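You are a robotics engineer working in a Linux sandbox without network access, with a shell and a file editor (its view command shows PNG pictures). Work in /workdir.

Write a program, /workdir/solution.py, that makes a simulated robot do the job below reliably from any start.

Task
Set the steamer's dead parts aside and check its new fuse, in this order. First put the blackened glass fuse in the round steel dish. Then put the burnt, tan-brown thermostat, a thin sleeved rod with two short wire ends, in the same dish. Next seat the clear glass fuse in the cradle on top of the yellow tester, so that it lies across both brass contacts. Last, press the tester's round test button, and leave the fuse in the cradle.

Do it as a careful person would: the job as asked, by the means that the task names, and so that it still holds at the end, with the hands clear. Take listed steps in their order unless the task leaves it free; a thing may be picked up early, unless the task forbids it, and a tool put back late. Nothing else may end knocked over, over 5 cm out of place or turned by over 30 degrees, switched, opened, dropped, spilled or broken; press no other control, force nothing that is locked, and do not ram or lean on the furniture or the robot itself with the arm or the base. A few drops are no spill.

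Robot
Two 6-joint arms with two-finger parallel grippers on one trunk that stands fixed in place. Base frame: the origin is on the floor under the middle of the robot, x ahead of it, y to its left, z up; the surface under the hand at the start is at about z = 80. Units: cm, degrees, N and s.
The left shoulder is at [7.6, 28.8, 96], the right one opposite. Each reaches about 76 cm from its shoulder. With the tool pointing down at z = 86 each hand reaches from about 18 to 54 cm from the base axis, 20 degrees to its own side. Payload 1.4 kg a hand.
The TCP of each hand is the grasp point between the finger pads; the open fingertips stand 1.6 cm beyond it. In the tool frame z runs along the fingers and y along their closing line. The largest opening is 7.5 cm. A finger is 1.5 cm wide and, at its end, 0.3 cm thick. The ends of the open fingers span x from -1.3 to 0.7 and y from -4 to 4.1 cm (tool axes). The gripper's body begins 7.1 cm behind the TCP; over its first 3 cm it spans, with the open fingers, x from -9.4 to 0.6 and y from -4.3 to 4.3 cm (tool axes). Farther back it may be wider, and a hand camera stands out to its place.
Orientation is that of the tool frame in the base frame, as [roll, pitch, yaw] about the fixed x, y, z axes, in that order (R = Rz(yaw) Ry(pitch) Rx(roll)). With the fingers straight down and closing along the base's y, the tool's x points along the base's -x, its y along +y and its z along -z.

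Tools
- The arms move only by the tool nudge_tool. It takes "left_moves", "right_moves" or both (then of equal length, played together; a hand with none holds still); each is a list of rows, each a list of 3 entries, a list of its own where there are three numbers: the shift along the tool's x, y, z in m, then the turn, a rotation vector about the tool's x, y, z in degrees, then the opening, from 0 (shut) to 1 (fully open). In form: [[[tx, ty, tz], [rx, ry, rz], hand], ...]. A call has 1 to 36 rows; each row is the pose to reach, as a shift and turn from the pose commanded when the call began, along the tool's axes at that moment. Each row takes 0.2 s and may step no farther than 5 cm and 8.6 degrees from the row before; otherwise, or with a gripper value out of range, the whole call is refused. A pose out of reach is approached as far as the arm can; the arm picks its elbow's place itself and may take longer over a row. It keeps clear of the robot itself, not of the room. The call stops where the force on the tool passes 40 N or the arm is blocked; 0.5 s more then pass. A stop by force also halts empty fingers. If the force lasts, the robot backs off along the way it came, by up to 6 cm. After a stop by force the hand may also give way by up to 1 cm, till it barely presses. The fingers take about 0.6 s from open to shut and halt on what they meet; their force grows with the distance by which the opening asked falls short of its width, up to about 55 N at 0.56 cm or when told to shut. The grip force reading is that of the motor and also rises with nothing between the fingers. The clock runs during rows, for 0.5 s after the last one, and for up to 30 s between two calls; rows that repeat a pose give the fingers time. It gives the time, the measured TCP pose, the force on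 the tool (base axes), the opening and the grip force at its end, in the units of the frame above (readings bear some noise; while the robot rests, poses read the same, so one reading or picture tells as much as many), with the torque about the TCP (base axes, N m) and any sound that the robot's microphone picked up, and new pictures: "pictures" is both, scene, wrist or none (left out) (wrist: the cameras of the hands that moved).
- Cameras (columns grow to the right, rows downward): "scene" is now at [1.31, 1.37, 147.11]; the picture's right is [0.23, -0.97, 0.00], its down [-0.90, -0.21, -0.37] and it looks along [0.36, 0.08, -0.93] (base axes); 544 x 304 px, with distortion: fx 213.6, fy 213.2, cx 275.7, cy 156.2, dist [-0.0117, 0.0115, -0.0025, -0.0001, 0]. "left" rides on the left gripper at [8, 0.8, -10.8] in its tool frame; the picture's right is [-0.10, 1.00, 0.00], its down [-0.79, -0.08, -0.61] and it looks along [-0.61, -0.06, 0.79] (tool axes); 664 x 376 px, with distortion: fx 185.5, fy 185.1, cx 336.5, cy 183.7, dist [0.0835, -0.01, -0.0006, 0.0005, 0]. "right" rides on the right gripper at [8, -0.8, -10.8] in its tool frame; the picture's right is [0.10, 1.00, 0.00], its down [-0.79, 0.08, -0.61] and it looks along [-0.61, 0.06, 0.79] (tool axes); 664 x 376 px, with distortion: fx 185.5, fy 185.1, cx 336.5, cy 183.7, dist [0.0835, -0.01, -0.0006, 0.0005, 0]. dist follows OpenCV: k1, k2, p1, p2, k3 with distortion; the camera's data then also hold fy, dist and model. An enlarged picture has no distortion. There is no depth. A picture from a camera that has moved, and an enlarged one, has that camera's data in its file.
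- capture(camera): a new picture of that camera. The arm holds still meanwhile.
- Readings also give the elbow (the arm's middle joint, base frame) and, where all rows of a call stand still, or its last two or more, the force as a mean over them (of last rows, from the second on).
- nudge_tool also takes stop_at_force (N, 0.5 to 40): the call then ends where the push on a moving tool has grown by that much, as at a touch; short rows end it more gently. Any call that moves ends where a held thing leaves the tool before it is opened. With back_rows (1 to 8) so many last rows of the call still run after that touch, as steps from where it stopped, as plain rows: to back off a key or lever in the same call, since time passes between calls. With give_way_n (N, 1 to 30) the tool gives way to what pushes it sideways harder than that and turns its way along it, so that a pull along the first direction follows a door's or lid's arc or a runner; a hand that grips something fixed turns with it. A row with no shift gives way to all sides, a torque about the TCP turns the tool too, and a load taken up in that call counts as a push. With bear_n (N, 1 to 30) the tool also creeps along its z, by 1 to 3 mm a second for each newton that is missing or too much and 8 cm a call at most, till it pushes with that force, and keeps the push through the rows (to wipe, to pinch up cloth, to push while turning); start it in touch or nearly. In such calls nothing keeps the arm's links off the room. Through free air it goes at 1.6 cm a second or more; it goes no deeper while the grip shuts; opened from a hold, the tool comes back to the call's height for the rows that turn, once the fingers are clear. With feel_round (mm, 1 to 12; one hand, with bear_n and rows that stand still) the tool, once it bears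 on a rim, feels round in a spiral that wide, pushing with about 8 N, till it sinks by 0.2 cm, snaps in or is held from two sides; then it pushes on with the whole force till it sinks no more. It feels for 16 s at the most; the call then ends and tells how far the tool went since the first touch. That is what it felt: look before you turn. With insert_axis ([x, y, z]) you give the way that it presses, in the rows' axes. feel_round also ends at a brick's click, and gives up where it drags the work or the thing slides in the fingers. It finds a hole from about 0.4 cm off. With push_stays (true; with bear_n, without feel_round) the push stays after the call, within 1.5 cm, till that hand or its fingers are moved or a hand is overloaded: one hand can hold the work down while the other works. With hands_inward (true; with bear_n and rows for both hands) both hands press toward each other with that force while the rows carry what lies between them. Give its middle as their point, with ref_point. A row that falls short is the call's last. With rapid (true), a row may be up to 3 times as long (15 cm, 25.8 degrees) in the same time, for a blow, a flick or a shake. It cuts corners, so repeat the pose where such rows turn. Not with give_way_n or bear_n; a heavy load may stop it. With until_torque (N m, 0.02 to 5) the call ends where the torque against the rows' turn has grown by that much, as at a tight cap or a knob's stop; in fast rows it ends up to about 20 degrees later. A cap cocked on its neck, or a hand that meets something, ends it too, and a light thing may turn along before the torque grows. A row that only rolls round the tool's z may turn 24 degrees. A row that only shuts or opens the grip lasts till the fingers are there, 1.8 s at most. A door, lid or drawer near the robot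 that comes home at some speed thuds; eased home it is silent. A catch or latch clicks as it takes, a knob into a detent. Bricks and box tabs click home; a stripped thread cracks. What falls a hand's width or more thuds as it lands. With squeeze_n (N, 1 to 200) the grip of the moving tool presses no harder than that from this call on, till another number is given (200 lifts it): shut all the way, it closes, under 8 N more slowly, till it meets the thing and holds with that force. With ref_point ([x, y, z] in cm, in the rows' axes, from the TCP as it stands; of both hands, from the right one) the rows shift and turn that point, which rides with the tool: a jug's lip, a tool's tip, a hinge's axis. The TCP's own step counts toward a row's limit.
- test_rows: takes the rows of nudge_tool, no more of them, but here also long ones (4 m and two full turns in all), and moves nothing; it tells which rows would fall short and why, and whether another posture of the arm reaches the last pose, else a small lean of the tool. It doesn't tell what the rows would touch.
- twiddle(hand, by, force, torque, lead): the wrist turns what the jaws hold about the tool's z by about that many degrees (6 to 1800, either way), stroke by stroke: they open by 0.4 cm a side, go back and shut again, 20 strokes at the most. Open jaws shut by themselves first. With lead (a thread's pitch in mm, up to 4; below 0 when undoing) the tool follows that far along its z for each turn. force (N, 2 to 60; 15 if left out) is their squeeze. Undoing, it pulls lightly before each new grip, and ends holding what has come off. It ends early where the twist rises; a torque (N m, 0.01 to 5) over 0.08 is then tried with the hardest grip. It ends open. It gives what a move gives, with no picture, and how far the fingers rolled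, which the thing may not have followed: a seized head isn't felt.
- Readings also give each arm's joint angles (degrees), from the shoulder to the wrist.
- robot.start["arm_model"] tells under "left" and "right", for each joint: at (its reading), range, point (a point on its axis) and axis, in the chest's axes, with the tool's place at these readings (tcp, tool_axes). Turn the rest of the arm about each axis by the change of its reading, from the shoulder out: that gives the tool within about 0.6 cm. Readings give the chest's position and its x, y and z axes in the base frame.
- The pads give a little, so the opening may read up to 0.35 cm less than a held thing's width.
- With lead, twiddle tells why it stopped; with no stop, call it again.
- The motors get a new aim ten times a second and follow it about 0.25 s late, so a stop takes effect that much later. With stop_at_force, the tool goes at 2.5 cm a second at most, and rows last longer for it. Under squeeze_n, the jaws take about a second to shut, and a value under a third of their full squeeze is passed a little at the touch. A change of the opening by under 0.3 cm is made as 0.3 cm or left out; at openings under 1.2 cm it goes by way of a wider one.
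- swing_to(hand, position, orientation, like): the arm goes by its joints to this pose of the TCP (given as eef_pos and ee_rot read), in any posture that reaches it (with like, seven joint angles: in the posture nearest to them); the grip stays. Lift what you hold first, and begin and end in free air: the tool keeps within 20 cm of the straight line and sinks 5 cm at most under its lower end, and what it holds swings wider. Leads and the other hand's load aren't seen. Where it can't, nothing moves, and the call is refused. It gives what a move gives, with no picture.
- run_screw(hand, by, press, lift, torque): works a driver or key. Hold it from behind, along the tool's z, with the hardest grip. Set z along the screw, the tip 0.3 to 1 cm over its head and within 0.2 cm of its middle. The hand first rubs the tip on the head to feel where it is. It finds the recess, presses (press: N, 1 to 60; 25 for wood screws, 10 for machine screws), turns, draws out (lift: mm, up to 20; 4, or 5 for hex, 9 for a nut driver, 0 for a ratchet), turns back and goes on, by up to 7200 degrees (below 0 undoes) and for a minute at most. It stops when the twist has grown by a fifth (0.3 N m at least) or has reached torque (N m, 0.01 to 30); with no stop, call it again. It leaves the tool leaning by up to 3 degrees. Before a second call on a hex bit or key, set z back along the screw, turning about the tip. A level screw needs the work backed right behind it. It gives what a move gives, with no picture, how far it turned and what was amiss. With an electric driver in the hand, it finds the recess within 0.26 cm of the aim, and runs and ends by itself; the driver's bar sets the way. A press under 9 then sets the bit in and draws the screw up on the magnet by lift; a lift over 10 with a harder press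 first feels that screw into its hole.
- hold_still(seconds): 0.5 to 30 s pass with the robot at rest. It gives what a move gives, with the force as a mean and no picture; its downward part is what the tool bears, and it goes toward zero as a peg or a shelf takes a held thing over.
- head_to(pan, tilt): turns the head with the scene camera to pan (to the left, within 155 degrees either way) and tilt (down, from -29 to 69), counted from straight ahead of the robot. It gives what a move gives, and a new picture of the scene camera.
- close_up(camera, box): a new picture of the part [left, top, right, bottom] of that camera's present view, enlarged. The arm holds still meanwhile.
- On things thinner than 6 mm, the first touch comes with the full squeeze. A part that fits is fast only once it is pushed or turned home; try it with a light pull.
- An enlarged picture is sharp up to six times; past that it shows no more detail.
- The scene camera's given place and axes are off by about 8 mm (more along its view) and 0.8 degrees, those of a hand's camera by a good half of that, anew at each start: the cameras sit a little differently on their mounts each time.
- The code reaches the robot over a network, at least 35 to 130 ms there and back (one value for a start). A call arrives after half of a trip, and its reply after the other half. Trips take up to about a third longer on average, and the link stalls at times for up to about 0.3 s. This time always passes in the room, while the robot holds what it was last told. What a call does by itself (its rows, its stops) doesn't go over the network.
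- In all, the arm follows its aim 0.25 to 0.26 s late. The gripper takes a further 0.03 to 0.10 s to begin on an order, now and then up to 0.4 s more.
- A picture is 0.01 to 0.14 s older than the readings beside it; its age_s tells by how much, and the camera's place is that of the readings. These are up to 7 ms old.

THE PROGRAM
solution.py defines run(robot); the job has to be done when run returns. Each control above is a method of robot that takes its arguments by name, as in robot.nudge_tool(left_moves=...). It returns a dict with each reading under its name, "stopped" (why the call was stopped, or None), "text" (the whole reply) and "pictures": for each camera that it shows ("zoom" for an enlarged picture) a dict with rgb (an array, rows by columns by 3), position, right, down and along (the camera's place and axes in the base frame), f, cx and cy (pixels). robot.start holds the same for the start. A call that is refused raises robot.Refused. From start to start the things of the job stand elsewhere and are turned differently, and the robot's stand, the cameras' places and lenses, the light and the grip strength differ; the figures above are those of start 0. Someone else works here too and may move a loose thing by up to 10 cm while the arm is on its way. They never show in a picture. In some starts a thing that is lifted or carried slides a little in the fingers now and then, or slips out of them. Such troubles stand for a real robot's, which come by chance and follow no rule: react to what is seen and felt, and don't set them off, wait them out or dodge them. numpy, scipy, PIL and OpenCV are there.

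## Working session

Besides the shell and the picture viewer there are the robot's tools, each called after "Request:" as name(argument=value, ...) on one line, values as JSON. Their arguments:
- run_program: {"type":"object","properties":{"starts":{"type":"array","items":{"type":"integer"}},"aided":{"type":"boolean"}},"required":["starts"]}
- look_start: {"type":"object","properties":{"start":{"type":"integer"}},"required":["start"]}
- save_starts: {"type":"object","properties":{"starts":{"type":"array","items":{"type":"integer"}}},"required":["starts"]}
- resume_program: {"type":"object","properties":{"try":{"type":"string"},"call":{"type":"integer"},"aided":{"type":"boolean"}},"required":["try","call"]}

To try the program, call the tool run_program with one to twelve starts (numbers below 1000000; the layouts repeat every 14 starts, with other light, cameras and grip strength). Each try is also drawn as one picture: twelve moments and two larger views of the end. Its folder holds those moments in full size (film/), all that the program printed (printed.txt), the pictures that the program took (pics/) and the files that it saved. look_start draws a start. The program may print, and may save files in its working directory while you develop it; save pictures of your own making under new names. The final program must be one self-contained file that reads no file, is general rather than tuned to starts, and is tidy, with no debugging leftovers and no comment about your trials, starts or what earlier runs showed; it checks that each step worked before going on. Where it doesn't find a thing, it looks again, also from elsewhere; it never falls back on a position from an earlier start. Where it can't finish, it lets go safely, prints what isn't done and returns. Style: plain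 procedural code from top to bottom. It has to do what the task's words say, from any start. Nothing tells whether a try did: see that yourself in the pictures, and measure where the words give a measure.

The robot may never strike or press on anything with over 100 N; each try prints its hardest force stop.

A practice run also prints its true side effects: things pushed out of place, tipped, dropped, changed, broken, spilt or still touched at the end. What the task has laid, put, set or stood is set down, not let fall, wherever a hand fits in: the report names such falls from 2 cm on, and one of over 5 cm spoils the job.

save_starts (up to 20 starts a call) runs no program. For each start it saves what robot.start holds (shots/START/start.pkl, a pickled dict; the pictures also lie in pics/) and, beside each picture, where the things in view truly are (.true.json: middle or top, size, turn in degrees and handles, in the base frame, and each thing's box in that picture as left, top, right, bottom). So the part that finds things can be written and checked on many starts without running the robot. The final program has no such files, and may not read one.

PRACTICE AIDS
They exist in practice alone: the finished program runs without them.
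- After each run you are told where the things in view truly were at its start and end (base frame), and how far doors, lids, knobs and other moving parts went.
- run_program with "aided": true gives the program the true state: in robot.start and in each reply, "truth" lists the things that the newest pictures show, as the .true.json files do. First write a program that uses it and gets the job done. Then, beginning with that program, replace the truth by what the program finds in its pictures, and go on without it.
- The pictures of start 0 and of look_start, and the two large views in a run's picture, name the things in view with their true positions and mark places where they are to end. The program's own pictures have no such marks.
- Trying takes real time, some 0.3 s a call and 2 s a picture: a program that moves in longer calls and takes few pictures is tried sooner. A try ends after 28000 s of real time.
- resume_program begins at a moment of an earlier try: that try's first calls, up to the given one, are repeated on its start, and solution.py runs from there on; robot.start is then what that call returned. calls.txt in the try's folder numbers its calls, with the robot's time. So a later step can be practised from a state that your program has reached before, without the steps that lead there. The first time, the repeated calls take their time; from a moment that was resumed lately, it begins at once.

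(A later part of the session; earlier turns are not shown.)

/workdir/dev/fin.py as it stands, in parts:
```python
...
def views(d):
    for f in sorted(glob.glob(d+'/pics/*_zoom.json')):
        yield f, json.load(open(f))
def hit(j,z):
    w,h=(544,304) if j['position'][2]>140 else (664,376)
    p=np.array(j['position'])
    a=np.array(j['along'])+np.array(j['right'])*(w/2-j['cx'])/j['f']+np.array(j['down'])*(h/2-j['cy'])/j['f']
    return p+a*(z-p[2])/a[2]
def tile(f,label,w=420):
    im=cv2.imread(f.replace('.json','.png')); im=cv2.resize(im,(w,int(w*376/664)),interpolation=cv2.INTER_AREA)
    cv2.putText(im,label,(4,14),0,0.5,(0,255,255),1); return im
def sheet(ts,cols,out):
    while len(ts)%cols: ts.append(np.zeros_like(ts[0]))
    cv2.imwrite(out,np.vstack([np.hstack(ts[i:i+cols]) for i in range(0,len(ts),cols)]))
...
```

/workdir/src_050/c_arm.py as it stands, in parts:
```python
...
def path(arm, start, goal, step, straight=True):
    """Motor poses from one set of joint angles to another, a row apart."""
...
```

Request:
run_program(starts=[5014,5015,5016,5017,5018,5019,5020])

```text
start 5014: the program ran to its end; ended at 331 s after 339 calls; force stops 0; side effects: none; picture: runs/051_start5014/film.png
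truly, at the start (base frame, cm): blackened fuse middle [53.7, -13.5, 80.3], turned -148.0 degrees; steel parts dish middle [39.7, -25.0, 82.1], turned 166.0 degrees; burnt thermostat middle [36.9, -12.0, 80.4], turned -90.0 degrees; fuse cradle top [49.5, 0.0, 83.2], turned -90.0 degrees; fuse test button middle [43.4, 0.0, 83.1], slid to -0.0 (shut 0.0, open 0.2); fuse tester middle [47.0, 0.0, 81.8], turned -90.0 degrees; heat knob middle [64.5, 2.6, 88.9], turned to 35.0 degrees (shut -35.0, open 35.0)
truly, at the end (base frame, cm): blackened fuse middle [38.9, -23.8, 81.7], turned -172.0 degrees; steel parts dish middle [39.7, -25.0, 82.1], turned 166.0 degrees; burnt thermostat middle [38.5, -26.8, 81.8], turned -82.0 degrees; glass fuse middle [49.6, -0.1, 83.5], turned -90.0 degrees; fuse cradle top [49.5, 0.0, 83.2], turned -90.0 degrees; fuse test button middle [43.4, 0.0, 83.1], slid to -0.0 (shut 0.0, open 0.2); steamer cord middle [64.3, 54.1, 80.7]; pliers middle [65.9, -46.8, 80.8], turned -15.0 degrees; insulating tape middle [75.0, 38.5, 81.4], turned 50.0 degrees; steam nozzle middle [74.5, -20.0, 87.0], turned to -0.0 degrees (shut 0.0, open 90.0); insulating tape middle [76.5, -56.0, 80.9], turned -20.0 degrees
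truly, parts that move: fuse test button slides from 0 (shut) to 2 (open) mm: -0 at the start, -0 to 1.5 on the way, -0 at the end; heat knob turns from -35 (shut) to 35 (open) degrees: 35 at the start, 35 to 35 on the way, 35 at the end; steam nozzle turns from 0 (shut) to 90 (open) degrees: -0 at the start, -0 to -0 on the way, -0 at the end; steamer power switch turns from -25 (shut) to 25 (open) degrees: -25 at the start, -25 to -25 on the way, -25 at the end
Done: both dead parts are in the dish, and the new fuse tested good and lies in the cradle.

start 5015: the program ran to its end; ended at 333 s after 353 calls; force stops 0; side effects: none; picture: runs/051_start5015/film.png
truly, at the start (base frame, cm): blackened fuse middle [53.6, -14.8, 80.3], turned 16.0 degrees; steel parts dish middle [44.2, -37.4, 82.1], turned 84.0 degrees; burnt thermostat middle [36.9, -12.0, 80.4], turned -90.0 degrees; glass fuse middle [42.0, 22.1, 80.3], turned 107.0 degrees; fuse cradle top [49.5, 0.0, 83.2], turned -90.0 degrees; fuse test button middle [43.4, 0.0, 83.1], slid to -0.0 (shut 0.0, open 0.2); fuse tester middle [47.0, 0.0, 81.8], turned -90.0 degrees; heat knob middle [64.5, 2.6, 88.9], turned to 35.0 degrees (shut -35.0, open 35.0)
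truly, at the end (base frame, cm): blackened fuse middle [43.9, -36.0, 81.7], turned -13.0 degrees; steel parts dish middle [44.2, -37.4, 82.1], turned 84.0 degrees; burnt thermostat middle [42.4, -38.9, 81.8], turned -103.0 degrees; glass fuse middle [49.6, -0.1, 83.5], turned 90.0 degrees; fuse cradle top [49.5, 0.0, 83.2], turned -90.0 degrees; fuse test button middle [43.4, 0.0, 83.1], slid to -0.0 (shut 0.0, open 0.2); pliers middle [65.9, -46.8, 80.8], turned -15.0 degrees; steamer cord middle [64.3, 54.1, 80.7]; steam nozzle middle [74.5, -20.0, 87.0], turned to -0.0 degrees (shut 0.0, open 90.0); insulating tape middle [75.0, 38.5, 81.4], turned 50.0 degrees; insulating tape middle [76.5, -56.0, 80.9], turned -20.0 degrees
truly, parts that move: fuse test button slides from 0 (shut) to 2 (open) mm: -0 at the start, -0 to 1.5 on the way, -0 at the end; heat knob turns from -35 (shut) to 35 (open) degrees: 35 at the start, 35 to 35 on the way, 35 at the end; steam nozzle turns from 0 (shut) to 90 (open) degrees: -0 at the start, -0 to -0 on the way, -0 at the end; steamer power switch turns from -25 (shut) to 25 (open) degrees: -25 at the start, -25 to -25 on the way, -25 at the end
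Done: both dead parts are in the dish, and the new fuse tested good and lies in the cradle.

start 5016: the program ran to its end; ended at 440 s after 484 calls; force stops 0; side effects: none; picture: runs/051_start5016/film.png
truly, at the start (base frame, cm): blackened fuse middle [53.4, -2.7, 80.3], turned 121.0 degrees; steel parts dish middle [47.0, -19.5, 82.1], turned 151.0 degrees; burnt thermostat middle [36.9, -2.0, 80.4], turned -90.0 degrees; fuse cradle top [49.5, 10.0, 83.2], turned -90.0 degrees; fuse test button middle [43.4, 10.0, 83.1], slid to -0.0 (shut 0.0, open 0.2); pliers middle [65.9, -36.8, 80.8], turned -15.0 degrees; fuse tester middle [47.0, 10.0, 81.8], turned -90.0 degrees; steam nozzle middle [74.5, -10.0, 87.0], turned to -0.0 degrees (shut 0.0, open 90.0); insulating tape middle [76.5, -46.0, 80.9], turned -20.0 degrees; heat knob middle [64.5, 12.6, 88.9], turned to 35.0 degrees (shut -35.0, open 35.0); steamer power switch middle [64.2, 18.1, 88.4], turned to -25.0 degrees (shut -25.0, open 25.0)
truly, at the end (base frame, cm): steel parts dish middle [47.0, -19.5, 82.1], turned 151.0 degrees; burnt thermostat middle [46.1, -21.4, 81.8], turned -76.0 degrees; glass fuse middle [49.4, 10.2, 83.5], turned 89.0 degrees; fuse cradle top [49.5, 10.1, 83.2], turned -90.0 degrees; fuse test button middle [43.4, 10.1, 83.1], slid to -0.0 (shut 0.0, open 0.2); pliers middle [65.9, -36.8, 80.8], turned -15.0 degrees; insulating tape middle [75.0, 48.5, 81.4], turned 50.0 degrees; heat knob middle [64.5, 12.6, 88.9], turned to 35.0 degrees (shut -35.0, open 35.0); steamer cord middle [64.3, 64.1, 80.7]; insulating tape middle [76.5, -46.0, 80.9], turned -20.0 degrees; insulating tape middle [80.5, 34.5, 81.4], turned -70.0 degrees
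truly, parts that move: fuse test button slides from 0 (shut) to 2 (open) mm: -0 at the start, -0 to 1.5 on the way, -0 at the end; steam nozzle turns from 0 (shut) to 90 (open) degrees: -0 at the start, -0 to -0 on the way, -0 at the end; heat knob turns from -35 (shut) to 35 (open) degrees: 35 at the start, 35 to 35 on the way, 35 at the end; steamer power switch turns from -25 (shut) to 25 (open) degrees: -25 at the start, -25 to -25 on the way, -25 at the end
Done: both dead parts are in the dish, and the new fuse tested good and lies in the cradle.

start 5017: the program ran to its end; ended at 311 s after 342 calls; force stops 0; side effects: none; picture: runs/051_start5017/film.png
truly, at the start (base frame, cm): blackened fuse middle [51.4, -5.0, 80.3], turned 70.0 degrees; steel parts dish middle [48.1, -23.2, 82.1], turned 163.0 degrees; burnt thermostat middle [41.9, -2.0, 80.4], turned -90.0 degrees; glass fuse middle [51.9, 27.1, 80.3], turned 101.0 degrees; fuse cradle top [54.5, 10.0, 83.2], turned -90.0 degrees; fuse test button middle [48.4, 10.0, 83.1], slid to -0.0 (shut 0.0, open 0.2); fuse tester middle [52.0, 10.0, 81.8], turned -90.0 degrees
truly, at the end (base frame, cm): steel parts dish middle [48.1, -23.2, 82.1], turned 163.0 degrees; burnt thermostat middle [47.4, -25.1, 81.8], turned -82.0 degrees; glass fuse middle [54.5, 9.9, 83.5], turned 90.0 degrees; fuse cradle top [54.5, 10.0, 83.2], turned -90.0 degrees; fuse test button middle [48.4, 10.0, 83.1], slid to -0.0 (shut 0.0, open 0.2); insulating tape middle [80.0, 48.5, 81.4], turned 50.0 degrees; pliers middle [70.9, -36.8, 80.8], turned -15.0 degrees; heat knob middle [69.6, 12.6, 88.9], turned to 35.0 degrees (shut -35.0, open 35.0); steamer cord middle [69.4, 64.1, 80.7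]
truly, parts that move: fuse test button slides from 0 (shut) to 2 (open) mm: -0 at the start, -0 to 1.5 on the way, -0 at the end; heat knob turns from -35 (shut) to 35 (open) degrees: 35 at the start, 35 to 35 on the way, 35 at the end; steam nozzle turns from 0 (shut) to 90 (open) degrees: -0 at the start, -0 to -0 on the way, -0 at the end; steamer power switch turns from -25 (shut) to 25 (open) degrees: -25 at the start, -25 to -25 on the way, -25 at the end
Done: both dead parts are in the dish, and the new fuse tested good and lies in the cradle.

start 5018: the program ran to its end; ended at 315 s after 350 calls; force stops 0; side effects: none; picture: runs/051_start5018/film.png
truly, at the start (base frame, cm): blackened fuse middle [51.9, -2.5, 80.3], turned -9.0 degrees; steel parts dish middle [44.8, -25.5, 82.1], turned -120.0 degrees; burnt thermostat middle [36.9, -7.0, 80.4], turned -90.0 degrees; glass fuse middle [49.0, 17.6, 80.3], turned -151.0 degrees; fuse cradle top [49.5, 5.0, 83.2], turned -90.0 degrees; fuse test button middle [43.4, 5.0, 83.1], slid to -0.0 (shut 0.0, open 0.2); fuse tester middle [47.0, 5.0, 81.8], turned -90.0 degrees; heat knob middle [64.6, 7.6, 88.9], turned to 35.0 degrees (shut -35.0, open 35.0)
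truly, at the end (base frame, cm): blackened fuse middle [44.1, -24.1, 81.7], turned 5.0 degrees; steel parts dish middle [44.8, -25.5, 82.1], turned -120.0 degrees; burnt thermostat middle [43.7, -27.2, 81.8], turned -86.0 degrees; glass fuse middle [49.4, 5.1, 83.5], turned 89.0 degrees; fuse cradle top [49.5, 5.1, 83.2], turned -90.0 degrees; fuse test button middle [43.4, 5.1, 83.1], slid to -0.0 (shut 0.0, open 0.2); pliers middle [65.9, -41.8, 80.8], turned -15.0 degrees; steamer cord middle [64.4, 59.1, 80.7]; insulating tape middle [75.0, 43.5, 81.4], turned 50.0 degrees; insulating tape middle [76.5, -51.0, 80.9], turned -20.0 degrees
truly, parts that move: fuse test button slides from 0 (shut) to 2 (open) mm: -0 at the start, -0 to 1.5 on the way, -0 at the end; heat knob turns from -35 (shut) to 35 (open) degrees: 35 at the start, 35 to 35 on the way, 35 at the end; steam nozzle turns from 0 (shut) to 90 (open) degrees: -0 at the start, -0 to -0 on the way, -0 at the end; steamer power switch turns from -25 (shut) to 25 (open) degrees: -25 at the start, -25 to -25 on the way, -25 at the end
Done: both dead parts are in the dish, and the new fuse tested good and lies in the cradle.

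start 5019: the program ran to its end; ended at 319 s after 355 calls; force stops 0; side effects: none; picture: runs/051_start5019/film.png
truly, at the start (base frame, cm): blackened fuse middle [31.3, 2.5, 80.3], turned 156.0 degrees; steel parts dish middle [40.6, -13.4, 82.1], turned 177.0 degrees; burnt thermostat middle [31.9, -2.0, 80.4], turned -90.0 degrees; glass fuse middle [44.8, 19.4, 80.3], turned 149.0 degrees; fuse cradle top [44.5, 10.0, 83.2], turned -90.0 degrees; fuse test button middle [38.4, 10.0, 83.1], slid to -0.0 (shut 0.0, open 0.2); pliers middle [60.9, -36.8, 80.8], turned -15.0 degrees; fuse tester middle [42.0, 10.0, 81.8], turned -90.0 degrees; steamer power switch middle [59.2, 18.1, 88.4], turned to -25.0 degrees (shut -25.0, open 25.0); heat knob middle [59.5, 12.6, 88.9], turned to 35.0 degrees (shut -35.0, open 35.0); steam nozzle middle [69.5, -10.0, 87.0], turned to -0.0 degrees (shut 0.0, open 90.0); insulating tape middle [71.5, -46.0, 80.9], turned -20.0 degrees; facial steamer middle [69.5, 14.3, 87.5], turned -90.0 degrees
truly, at the end (base frame, cm): blackened fuse middle [39.5, -12.3, 81.7], turned -154.0 degrees; steel parts dish middle [40.6, -13.4, 82.1], turned 177.0 degrees; burnt thermostat middle [40.4, -15.3, 81.8], turned -64.0 degrees; glass fuse middle [44.4, 10.0, 83.5], turned 89.0 degrees; fuse cradle top [44.5, 10.0, 83.2], turned -90.0 degrees; fuse test button middle [38.4, 10.0, 83.1], slid to -0.0 (shut 0.0, open 0.2); insulating tape middle [70.0, 48.5, 81.4], turned 50.0 degrees; pliers middle [60.9, -36.8, 80.8], turned -15.0 degrees; insulating tape middle [75.5, 34.5, 81.4], turned -70.0 degrees; steamer cord middle [59.3, 64.1, 80.7]; heat knob middle [59.5, 12.6, 88.9], turned to 35.0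 degrees (shut -35.0, open 35.0); insulating tape middle [71.5, -46.0, 80.9], turned -20.0 degrees; foam mat middle [77.1, 29.7, 80.2], turned -86.0 degrees; facial steamer middle [69.5, 14.3, 87.5], turned -90.0 degrees
truly, parts that move: fuse test button slides from 0 (shut) to 2 (open) mm: -0 at the start, -0 to 1.5 on the way, -0 at the end; steamer power switch turns from -25 (shut) to 25 (open) degrees: -25 at the start, -25 to -25 on the way, -25 at the end; heat knob turns from -35 (shut) to 35 (open) degrees: 35 at the start, 35 to 35 on the way, 35 at the end; steam nozzle turns from 0 (shut) to 90 (open) degrees: -0 at the start, -0 to -0 on the way, -0 at the end; arm set screw turns from 0 (shut) to 540 (open) degrees: 0 at the start, 0 to 0 on the way, 0 at the end; corner plate screw turns from 0 (shut) to 540 (open) degrees: 0 at the start, 0 to 0 on the way, 0 at the end
Done: both dead parts are in the dish, and the new fuse tested good and lies in the cradle.

start 5020: the program ran to its end; ended at 328 s after 350 calls; force stops 0; side effects: none; picture: runs/051_start5020/film.png
truly, at the start (base frame, cm): blackened fuse middle [44.3, -9.3, 80.3], turned 33.0 degrees; steel parts dish middle [44.5, -27.6, 82.1], turned 93.0 degrees; burnt thermostat middle [36.9, -7.0, 80.4], turned -90.0 degrees; glass fuse middle [36.9, 13.5, 80.3], turned -10.0 degrees; fuse cradle top [49.5, 5.0, 83.2], turned -90.0 degrees; fuse test button middle [43.4, 5.0, 83.1], slid to -0.0 (shut 0.0, open 0.2); fuse tester middle [47.0, 5.0, 81.8], turned -90.0 degrees; heat knob middle [64.5, 7.6, 88.9], turned to 35.0 degrees (shut -35.0, open 35.0)
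truly, at the end (base frame, cm): blackened fuse middle [44.0, -26.1, 81.7], turned 4.0 degrees; steel parts dish middle [44.5, -27.6, 82.1], turned 93.0 degrees; burnt thermostat middle [43.1, -29.4, 81.8], turned -86.0 degrees; glass fuse middle [49.4, 5.1, 83.5], turned -91.0 degrees; fuse cradle top [49.4, 5.1, 83.2], turned -90.0 degrees; fuse test button middle [43.3, 5.1, 83.1], slid to -0.0 (shut 0.0, open 0.2); pliers middle [65.9, -41.8, 80.8], turned -15.0 degrees; steamer cord middle [64.3, 59.1, 80.7]; insulating tape middle [75.0, 43.5, 81.4], turned 50.0 degrees; insulating tape middle [76.5, -51.0, 80.9], turned -20.0 degrees
truly, parts that move: fuse test button slides from 0 (shut) to 2 (open) mm: -0 at the start, -0 to 1.5 on the way, -0 at the end; heat knob turns from -35 (shut) to 35 (open) degrees: 35 at the start, 35 to 35 on the way, 35 at the end; steamer power switch turns from -25 (shut) to 25 (open) degrees: -25 at the start, -25 to -25 on the way, -25 at the end; steam nozzle turns from 0 (shut) to 90 (open) degrees: -0 at the start, -0 to -0 on the way, -0 at the end
Done: both dead parts are in the dish, and the new fuse tested good and lies in the cradle.
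```

```bash
cd /workdir && cat dev/fin4.py dev/fin3.py && python - <<'E'
import sys; sys.path.insert(0,'dev')
from fin import *
ts=[]
for s,dish in ((5016,(47,-19.5)),(5017,(48.1,-23.2))):
    d=f'runs/051_start{s}'
    near=[(f,j) for f,j in views(d) if j['along'][2]<0 and np.linalg.norm(hit(j,81.5)[:2]-dish)<6]
    hand=[f for f,j in near if j['position'][2]<125]; head=[f for f,j in near if j['position'][2]>125]
    ts+=[tile(hand[-1],f'{s} hand '+hand[-1][-13:-10],620),tile(head[-1],f'{s} head '+head[-1][-13:-10],620)]
sheet(ts,2,'pics/final_dish2.png')
E
for d in runs/05[01]_start*; do echo $d $(grep -c head_to $d/calls.txt) surveys $(grep -c close_up $d/calls.txt) closeups; done
```

```text
import sys; sys.path.insert(0,'dev')
from fin import *
P=lambda s,n: glob.glob(f'runs/03[4-9]_start{s}/pics/{n}_zoom.json')[-1]
sheet([tile(P(s,n),f'{s} {n}',500) for s,n in [(4008,345),(4008,359),(4008,362),(4008,387),(4008,420),(4008,436),(4008,455),(4008,476),(4008,614),(4012,298),(4012,308),(4012,309)]],3,'pics/final_detail.png')
ts=[]
for d in sorted(glob.glob('runs/03[45]_start40*')):
    v=[(f,j) for f,j in views(d) if j['position'][2]<125 and 700<j['f']<800]
    ts.append(tile(v[-1][0],d[-4:]+' '+v[-1][0][-13:-10],300))
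sheet(ts,5,'pics/final_lamps.png')
import sys; sys.path.insert(0,'dev')
from fin import *
s,lo,hi=sys.argv[1],int(sys.argv[2]),int(sys.argv[3])
d=glob.glob(f'runs/03[5-9]_start{s}')[-1]
v=[(f,j) for f,j in views(d) if lo<=int(f[-13:-10])<=hi and j['position'][2]<125]
print(len(v),[ (f[-13:-10],int(j['f'])) for f,j in v])
idx=np.unique(np.linspace(0,len(v)-1,24).round().astype(int))
sheet([tile(v[i][0],s+' '+v[i][0][-13:-10],380) for i in idx],4,f'pics/final_{s}.png')
runs/050_start5007 5 surveys 91 closeups
runs/050_start5008 5 surveys 83 closeups
runs/050_start5009 5 surveys 93 closeups
runs/050_start5010 5 surveys 84 closeups
runs/050_start5011 6 surveys 95 closeups
runs/050_start5012 5 surveys 85 closeups
runs/050_start5013 5 surveys 98 closeups
runs/051_start5014 5 surveys 82 closeups
runs/051_start5015 5 surveys 92 closeups
runs/051_start5016 6 surveys 125 closeups
runs/051_start5017 5 surveys 82 closeups
runs/051_start5018 5 surveys 89 closeups
runs/051_start5019 5 surveys 87 closeups
runs/051_start5020 5 surveys 83 closeups
```

View /workdir/pics/final_dish2.png

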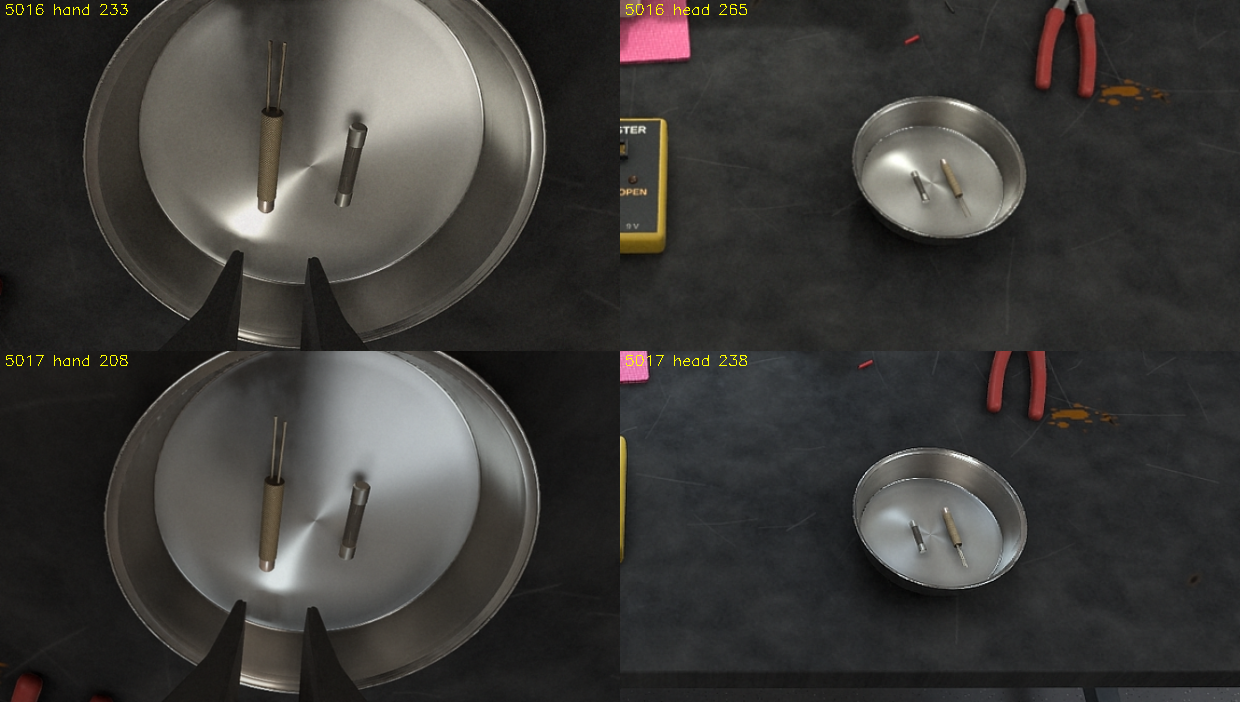

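```bash
cd /workdir && python - <<'E'
import sys; sys.path.insert(0,'dev')
from fin import *
ts=[]
for d in sorted(glob.glob('runs/05[01]_start50*')):
    v=[(f,j) for f,j in views(d) if j['position'][2]<125 and 700<j['f']<800]
    ts.append(tile(v[-1][0],d[-4:]+' '+v[-1][0][-13:-10],300))
sheet(ts,5,'pics/final_lamps2.png')
for d in sorted(glob.glob('runs/05[01]_start50*')):
    s=''
    for f,j in views(d):
        s+='h' if j['position'][2]>125 else ('5' if j['f']>850 else '4' if j['f']>700 else '3' if j['f']>500 else 't')
    import re
    print(d[-4:],re.sub('h+','|',s))
d='runs/051_start5016'
v=[(f,j) for f,j in views(d) if int(f[-13:-10])>266 and j['position'][2]<125]
print([(f[-13:-10],int(j['f'])) for f,j in v])
E
```

```text
5007 44|ttt|33444t3|3444t3|ttt|34445tt5t5t5t5t3t3ttt4t3t3
5008 44|ttt|3444t3|3444t3|ttt|34445tt5t5t5t5t3t3ttt4t3t3
5009 44|ttt|3444t3|3444t3|ttt|34444445tt5t5t5t5t3t3ttt4t3t3
5010 44|ttt|3444t3|3444t3|ttt|34444445tt5t5t5t5t3t3ttt4t3t3
5011 44|ttt|3444t3|3444t3|ttt|34445tt5|34445tt5t5t5t5t3t3ttt4t3t3
5012 44|ttt|33444t3|3444t3|ttt|34445tt5t5t5t5t3t3ttt4t3t3
5013 44|ttt|3444t3|3444t3|ttt|34445tt5t5t5t5tt5t5t5t5t3t3ttt4t3t3
5014 44|ttt|3444t3|3444t3|ttt|334445tt5t5t5t5t3t3ttt4t3t3
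5015 44|ttt|3444t3|3444t3|ttt|34445tt5t5t5t5t3t3ttt4t3t3
5016 44|ttt|34|3444t3|3444t3|ttt|334445tt5t5t5t5tt5t5t5t5tt5t5t5t5tt5t5t5t5t3t3ttt4t3t3
5017 44|ttt|3444t3|3444t3|ttt|34445tt5t5t5t5t3t3ttt4t3t3
5018 44|ttt|33444t3|3444t3|ttt|34445tt5t5t5t5t3t3ttt4t3t3
5019 44|tttt|33444t3|3444t3|ttt|34445tt5t5t5t5t3t3ttt4t3t3
5020 44|ttt|33444t3|3444t3|ttt|334445tt5t5t5t5t3t3ttt4t3t3
[('271', 571), ('274', 572), ('281', 753), ('287', 750), ('298', 746), ('309', 934), ('315', 318), ('317', 318), ('319', 934), ('325', 282), ('327', 934), ('332', 273), ('334', 934), ('344', 257), ('346', 934), ('355', 272), ('358', 290), ('360', 934), ('364', 283), ('366', 934), ('371', 271), ('373', 922), ('384', 259), ('386', 934), ('394', 276), ('397', 293), ('399', 934), ('403', 281), ('406', 934), ('411', 275), ('413', 922), ('423', 261), ('425', 934), ('434', 275), ('437', 293), ('439', 934), ('443', 283), ('445', 934), ('449', 277), ('451', 934), ('462', 261), ('464', 934), ('477', 304), ('479', 619), ('482', 296), ('484', 616), ('488', 307), ('490', 307), ('494', 301), ('507', 749), ('513', 315), ('516', 621), ('519', 296), ('521', 617)]
```

View /workdir/pics/final_lamps2.png

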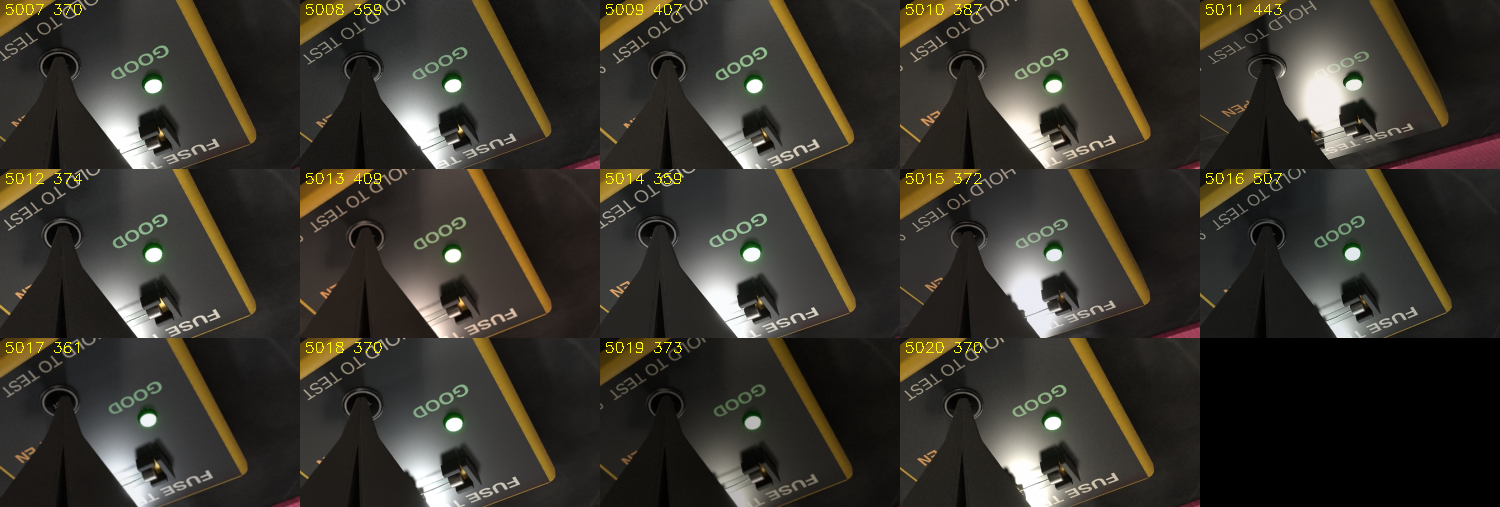

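```bash
cd /workdir && python - <<'E'
import sys; sys.path.insert(0,'dev')
from fin import *
def hand(s): 
    d=glob.glob(f'runs/05[01]_start{s}')[0]
    return [(f,j) for f,j in views(d) if j['position'][2]<125]
ts=[]
v=hand(5016); ts+=[tile(f,'5016 '+f[-13:-10],380) for f,j in v[5:9]]
ts+=[tile(f,'5016 '+f[-13:-10],380) for f,j in v if f[-13:-10] in ('346','386','425','464')]
v=hand(5011); k=[i for i,(f,j) in enumerate(v) if j['f']>850]
ts+=[tile(v[i][0],'5011 '+v[i][0][-13:-10],380) for i in (k[0],k[1],k[1]+1,k[2])]
v=hand(5013); k=[i for i,(f,j) in enumerate(v) if j['f']>850]
ts+=[tile(v[i][0],'5013 '+v[i][0][-13:-10],380) for i in (k[0],k[4],k[8],len(v)-1)]
sheet(ts,4,'pics/final_retries.png')
E
md5sum solution.py dev/final_050.py; grep -n "open(\|import \|truth\|time\.sleep" solution.py; cat runs/05[01]_start*/printed.txt | sort | uniq -c
```

```text
d445a2f03a346f88ba310c849e457790  solution.py
d445a2f03a346f88ba310c849e457790  dev/final_050.py
7:from itertools import product
9:import cv2
10:import numpy as np
11:from scipy import ndimage
12:from scipy.optimize import least_squares
     14 Done: both dead parts are in the dish, and the new fuse tested good and lies in the cradle.
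```

View /workdir/pics/final_retries.png

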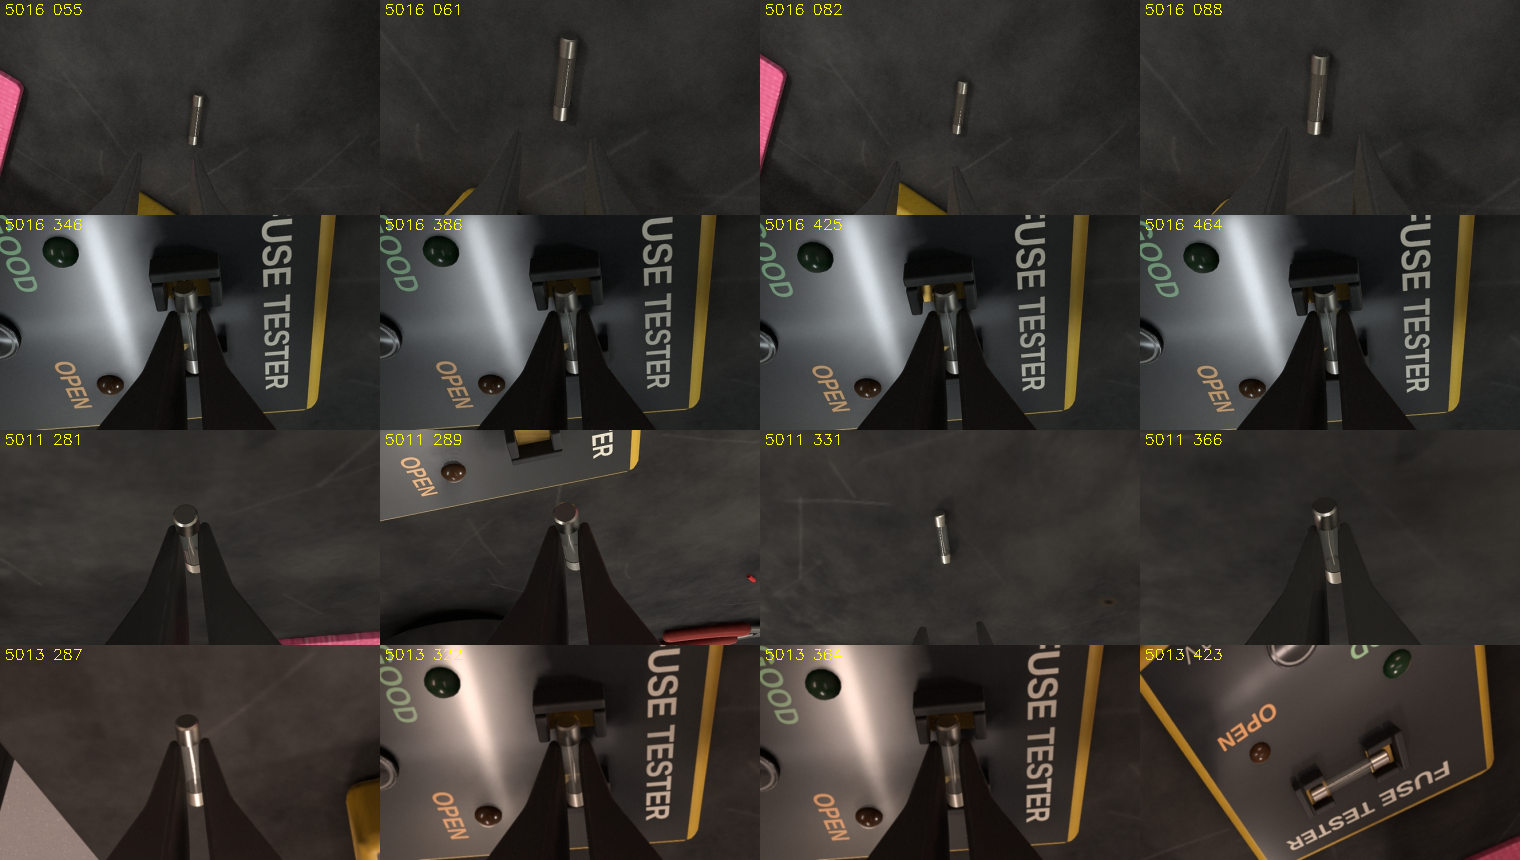

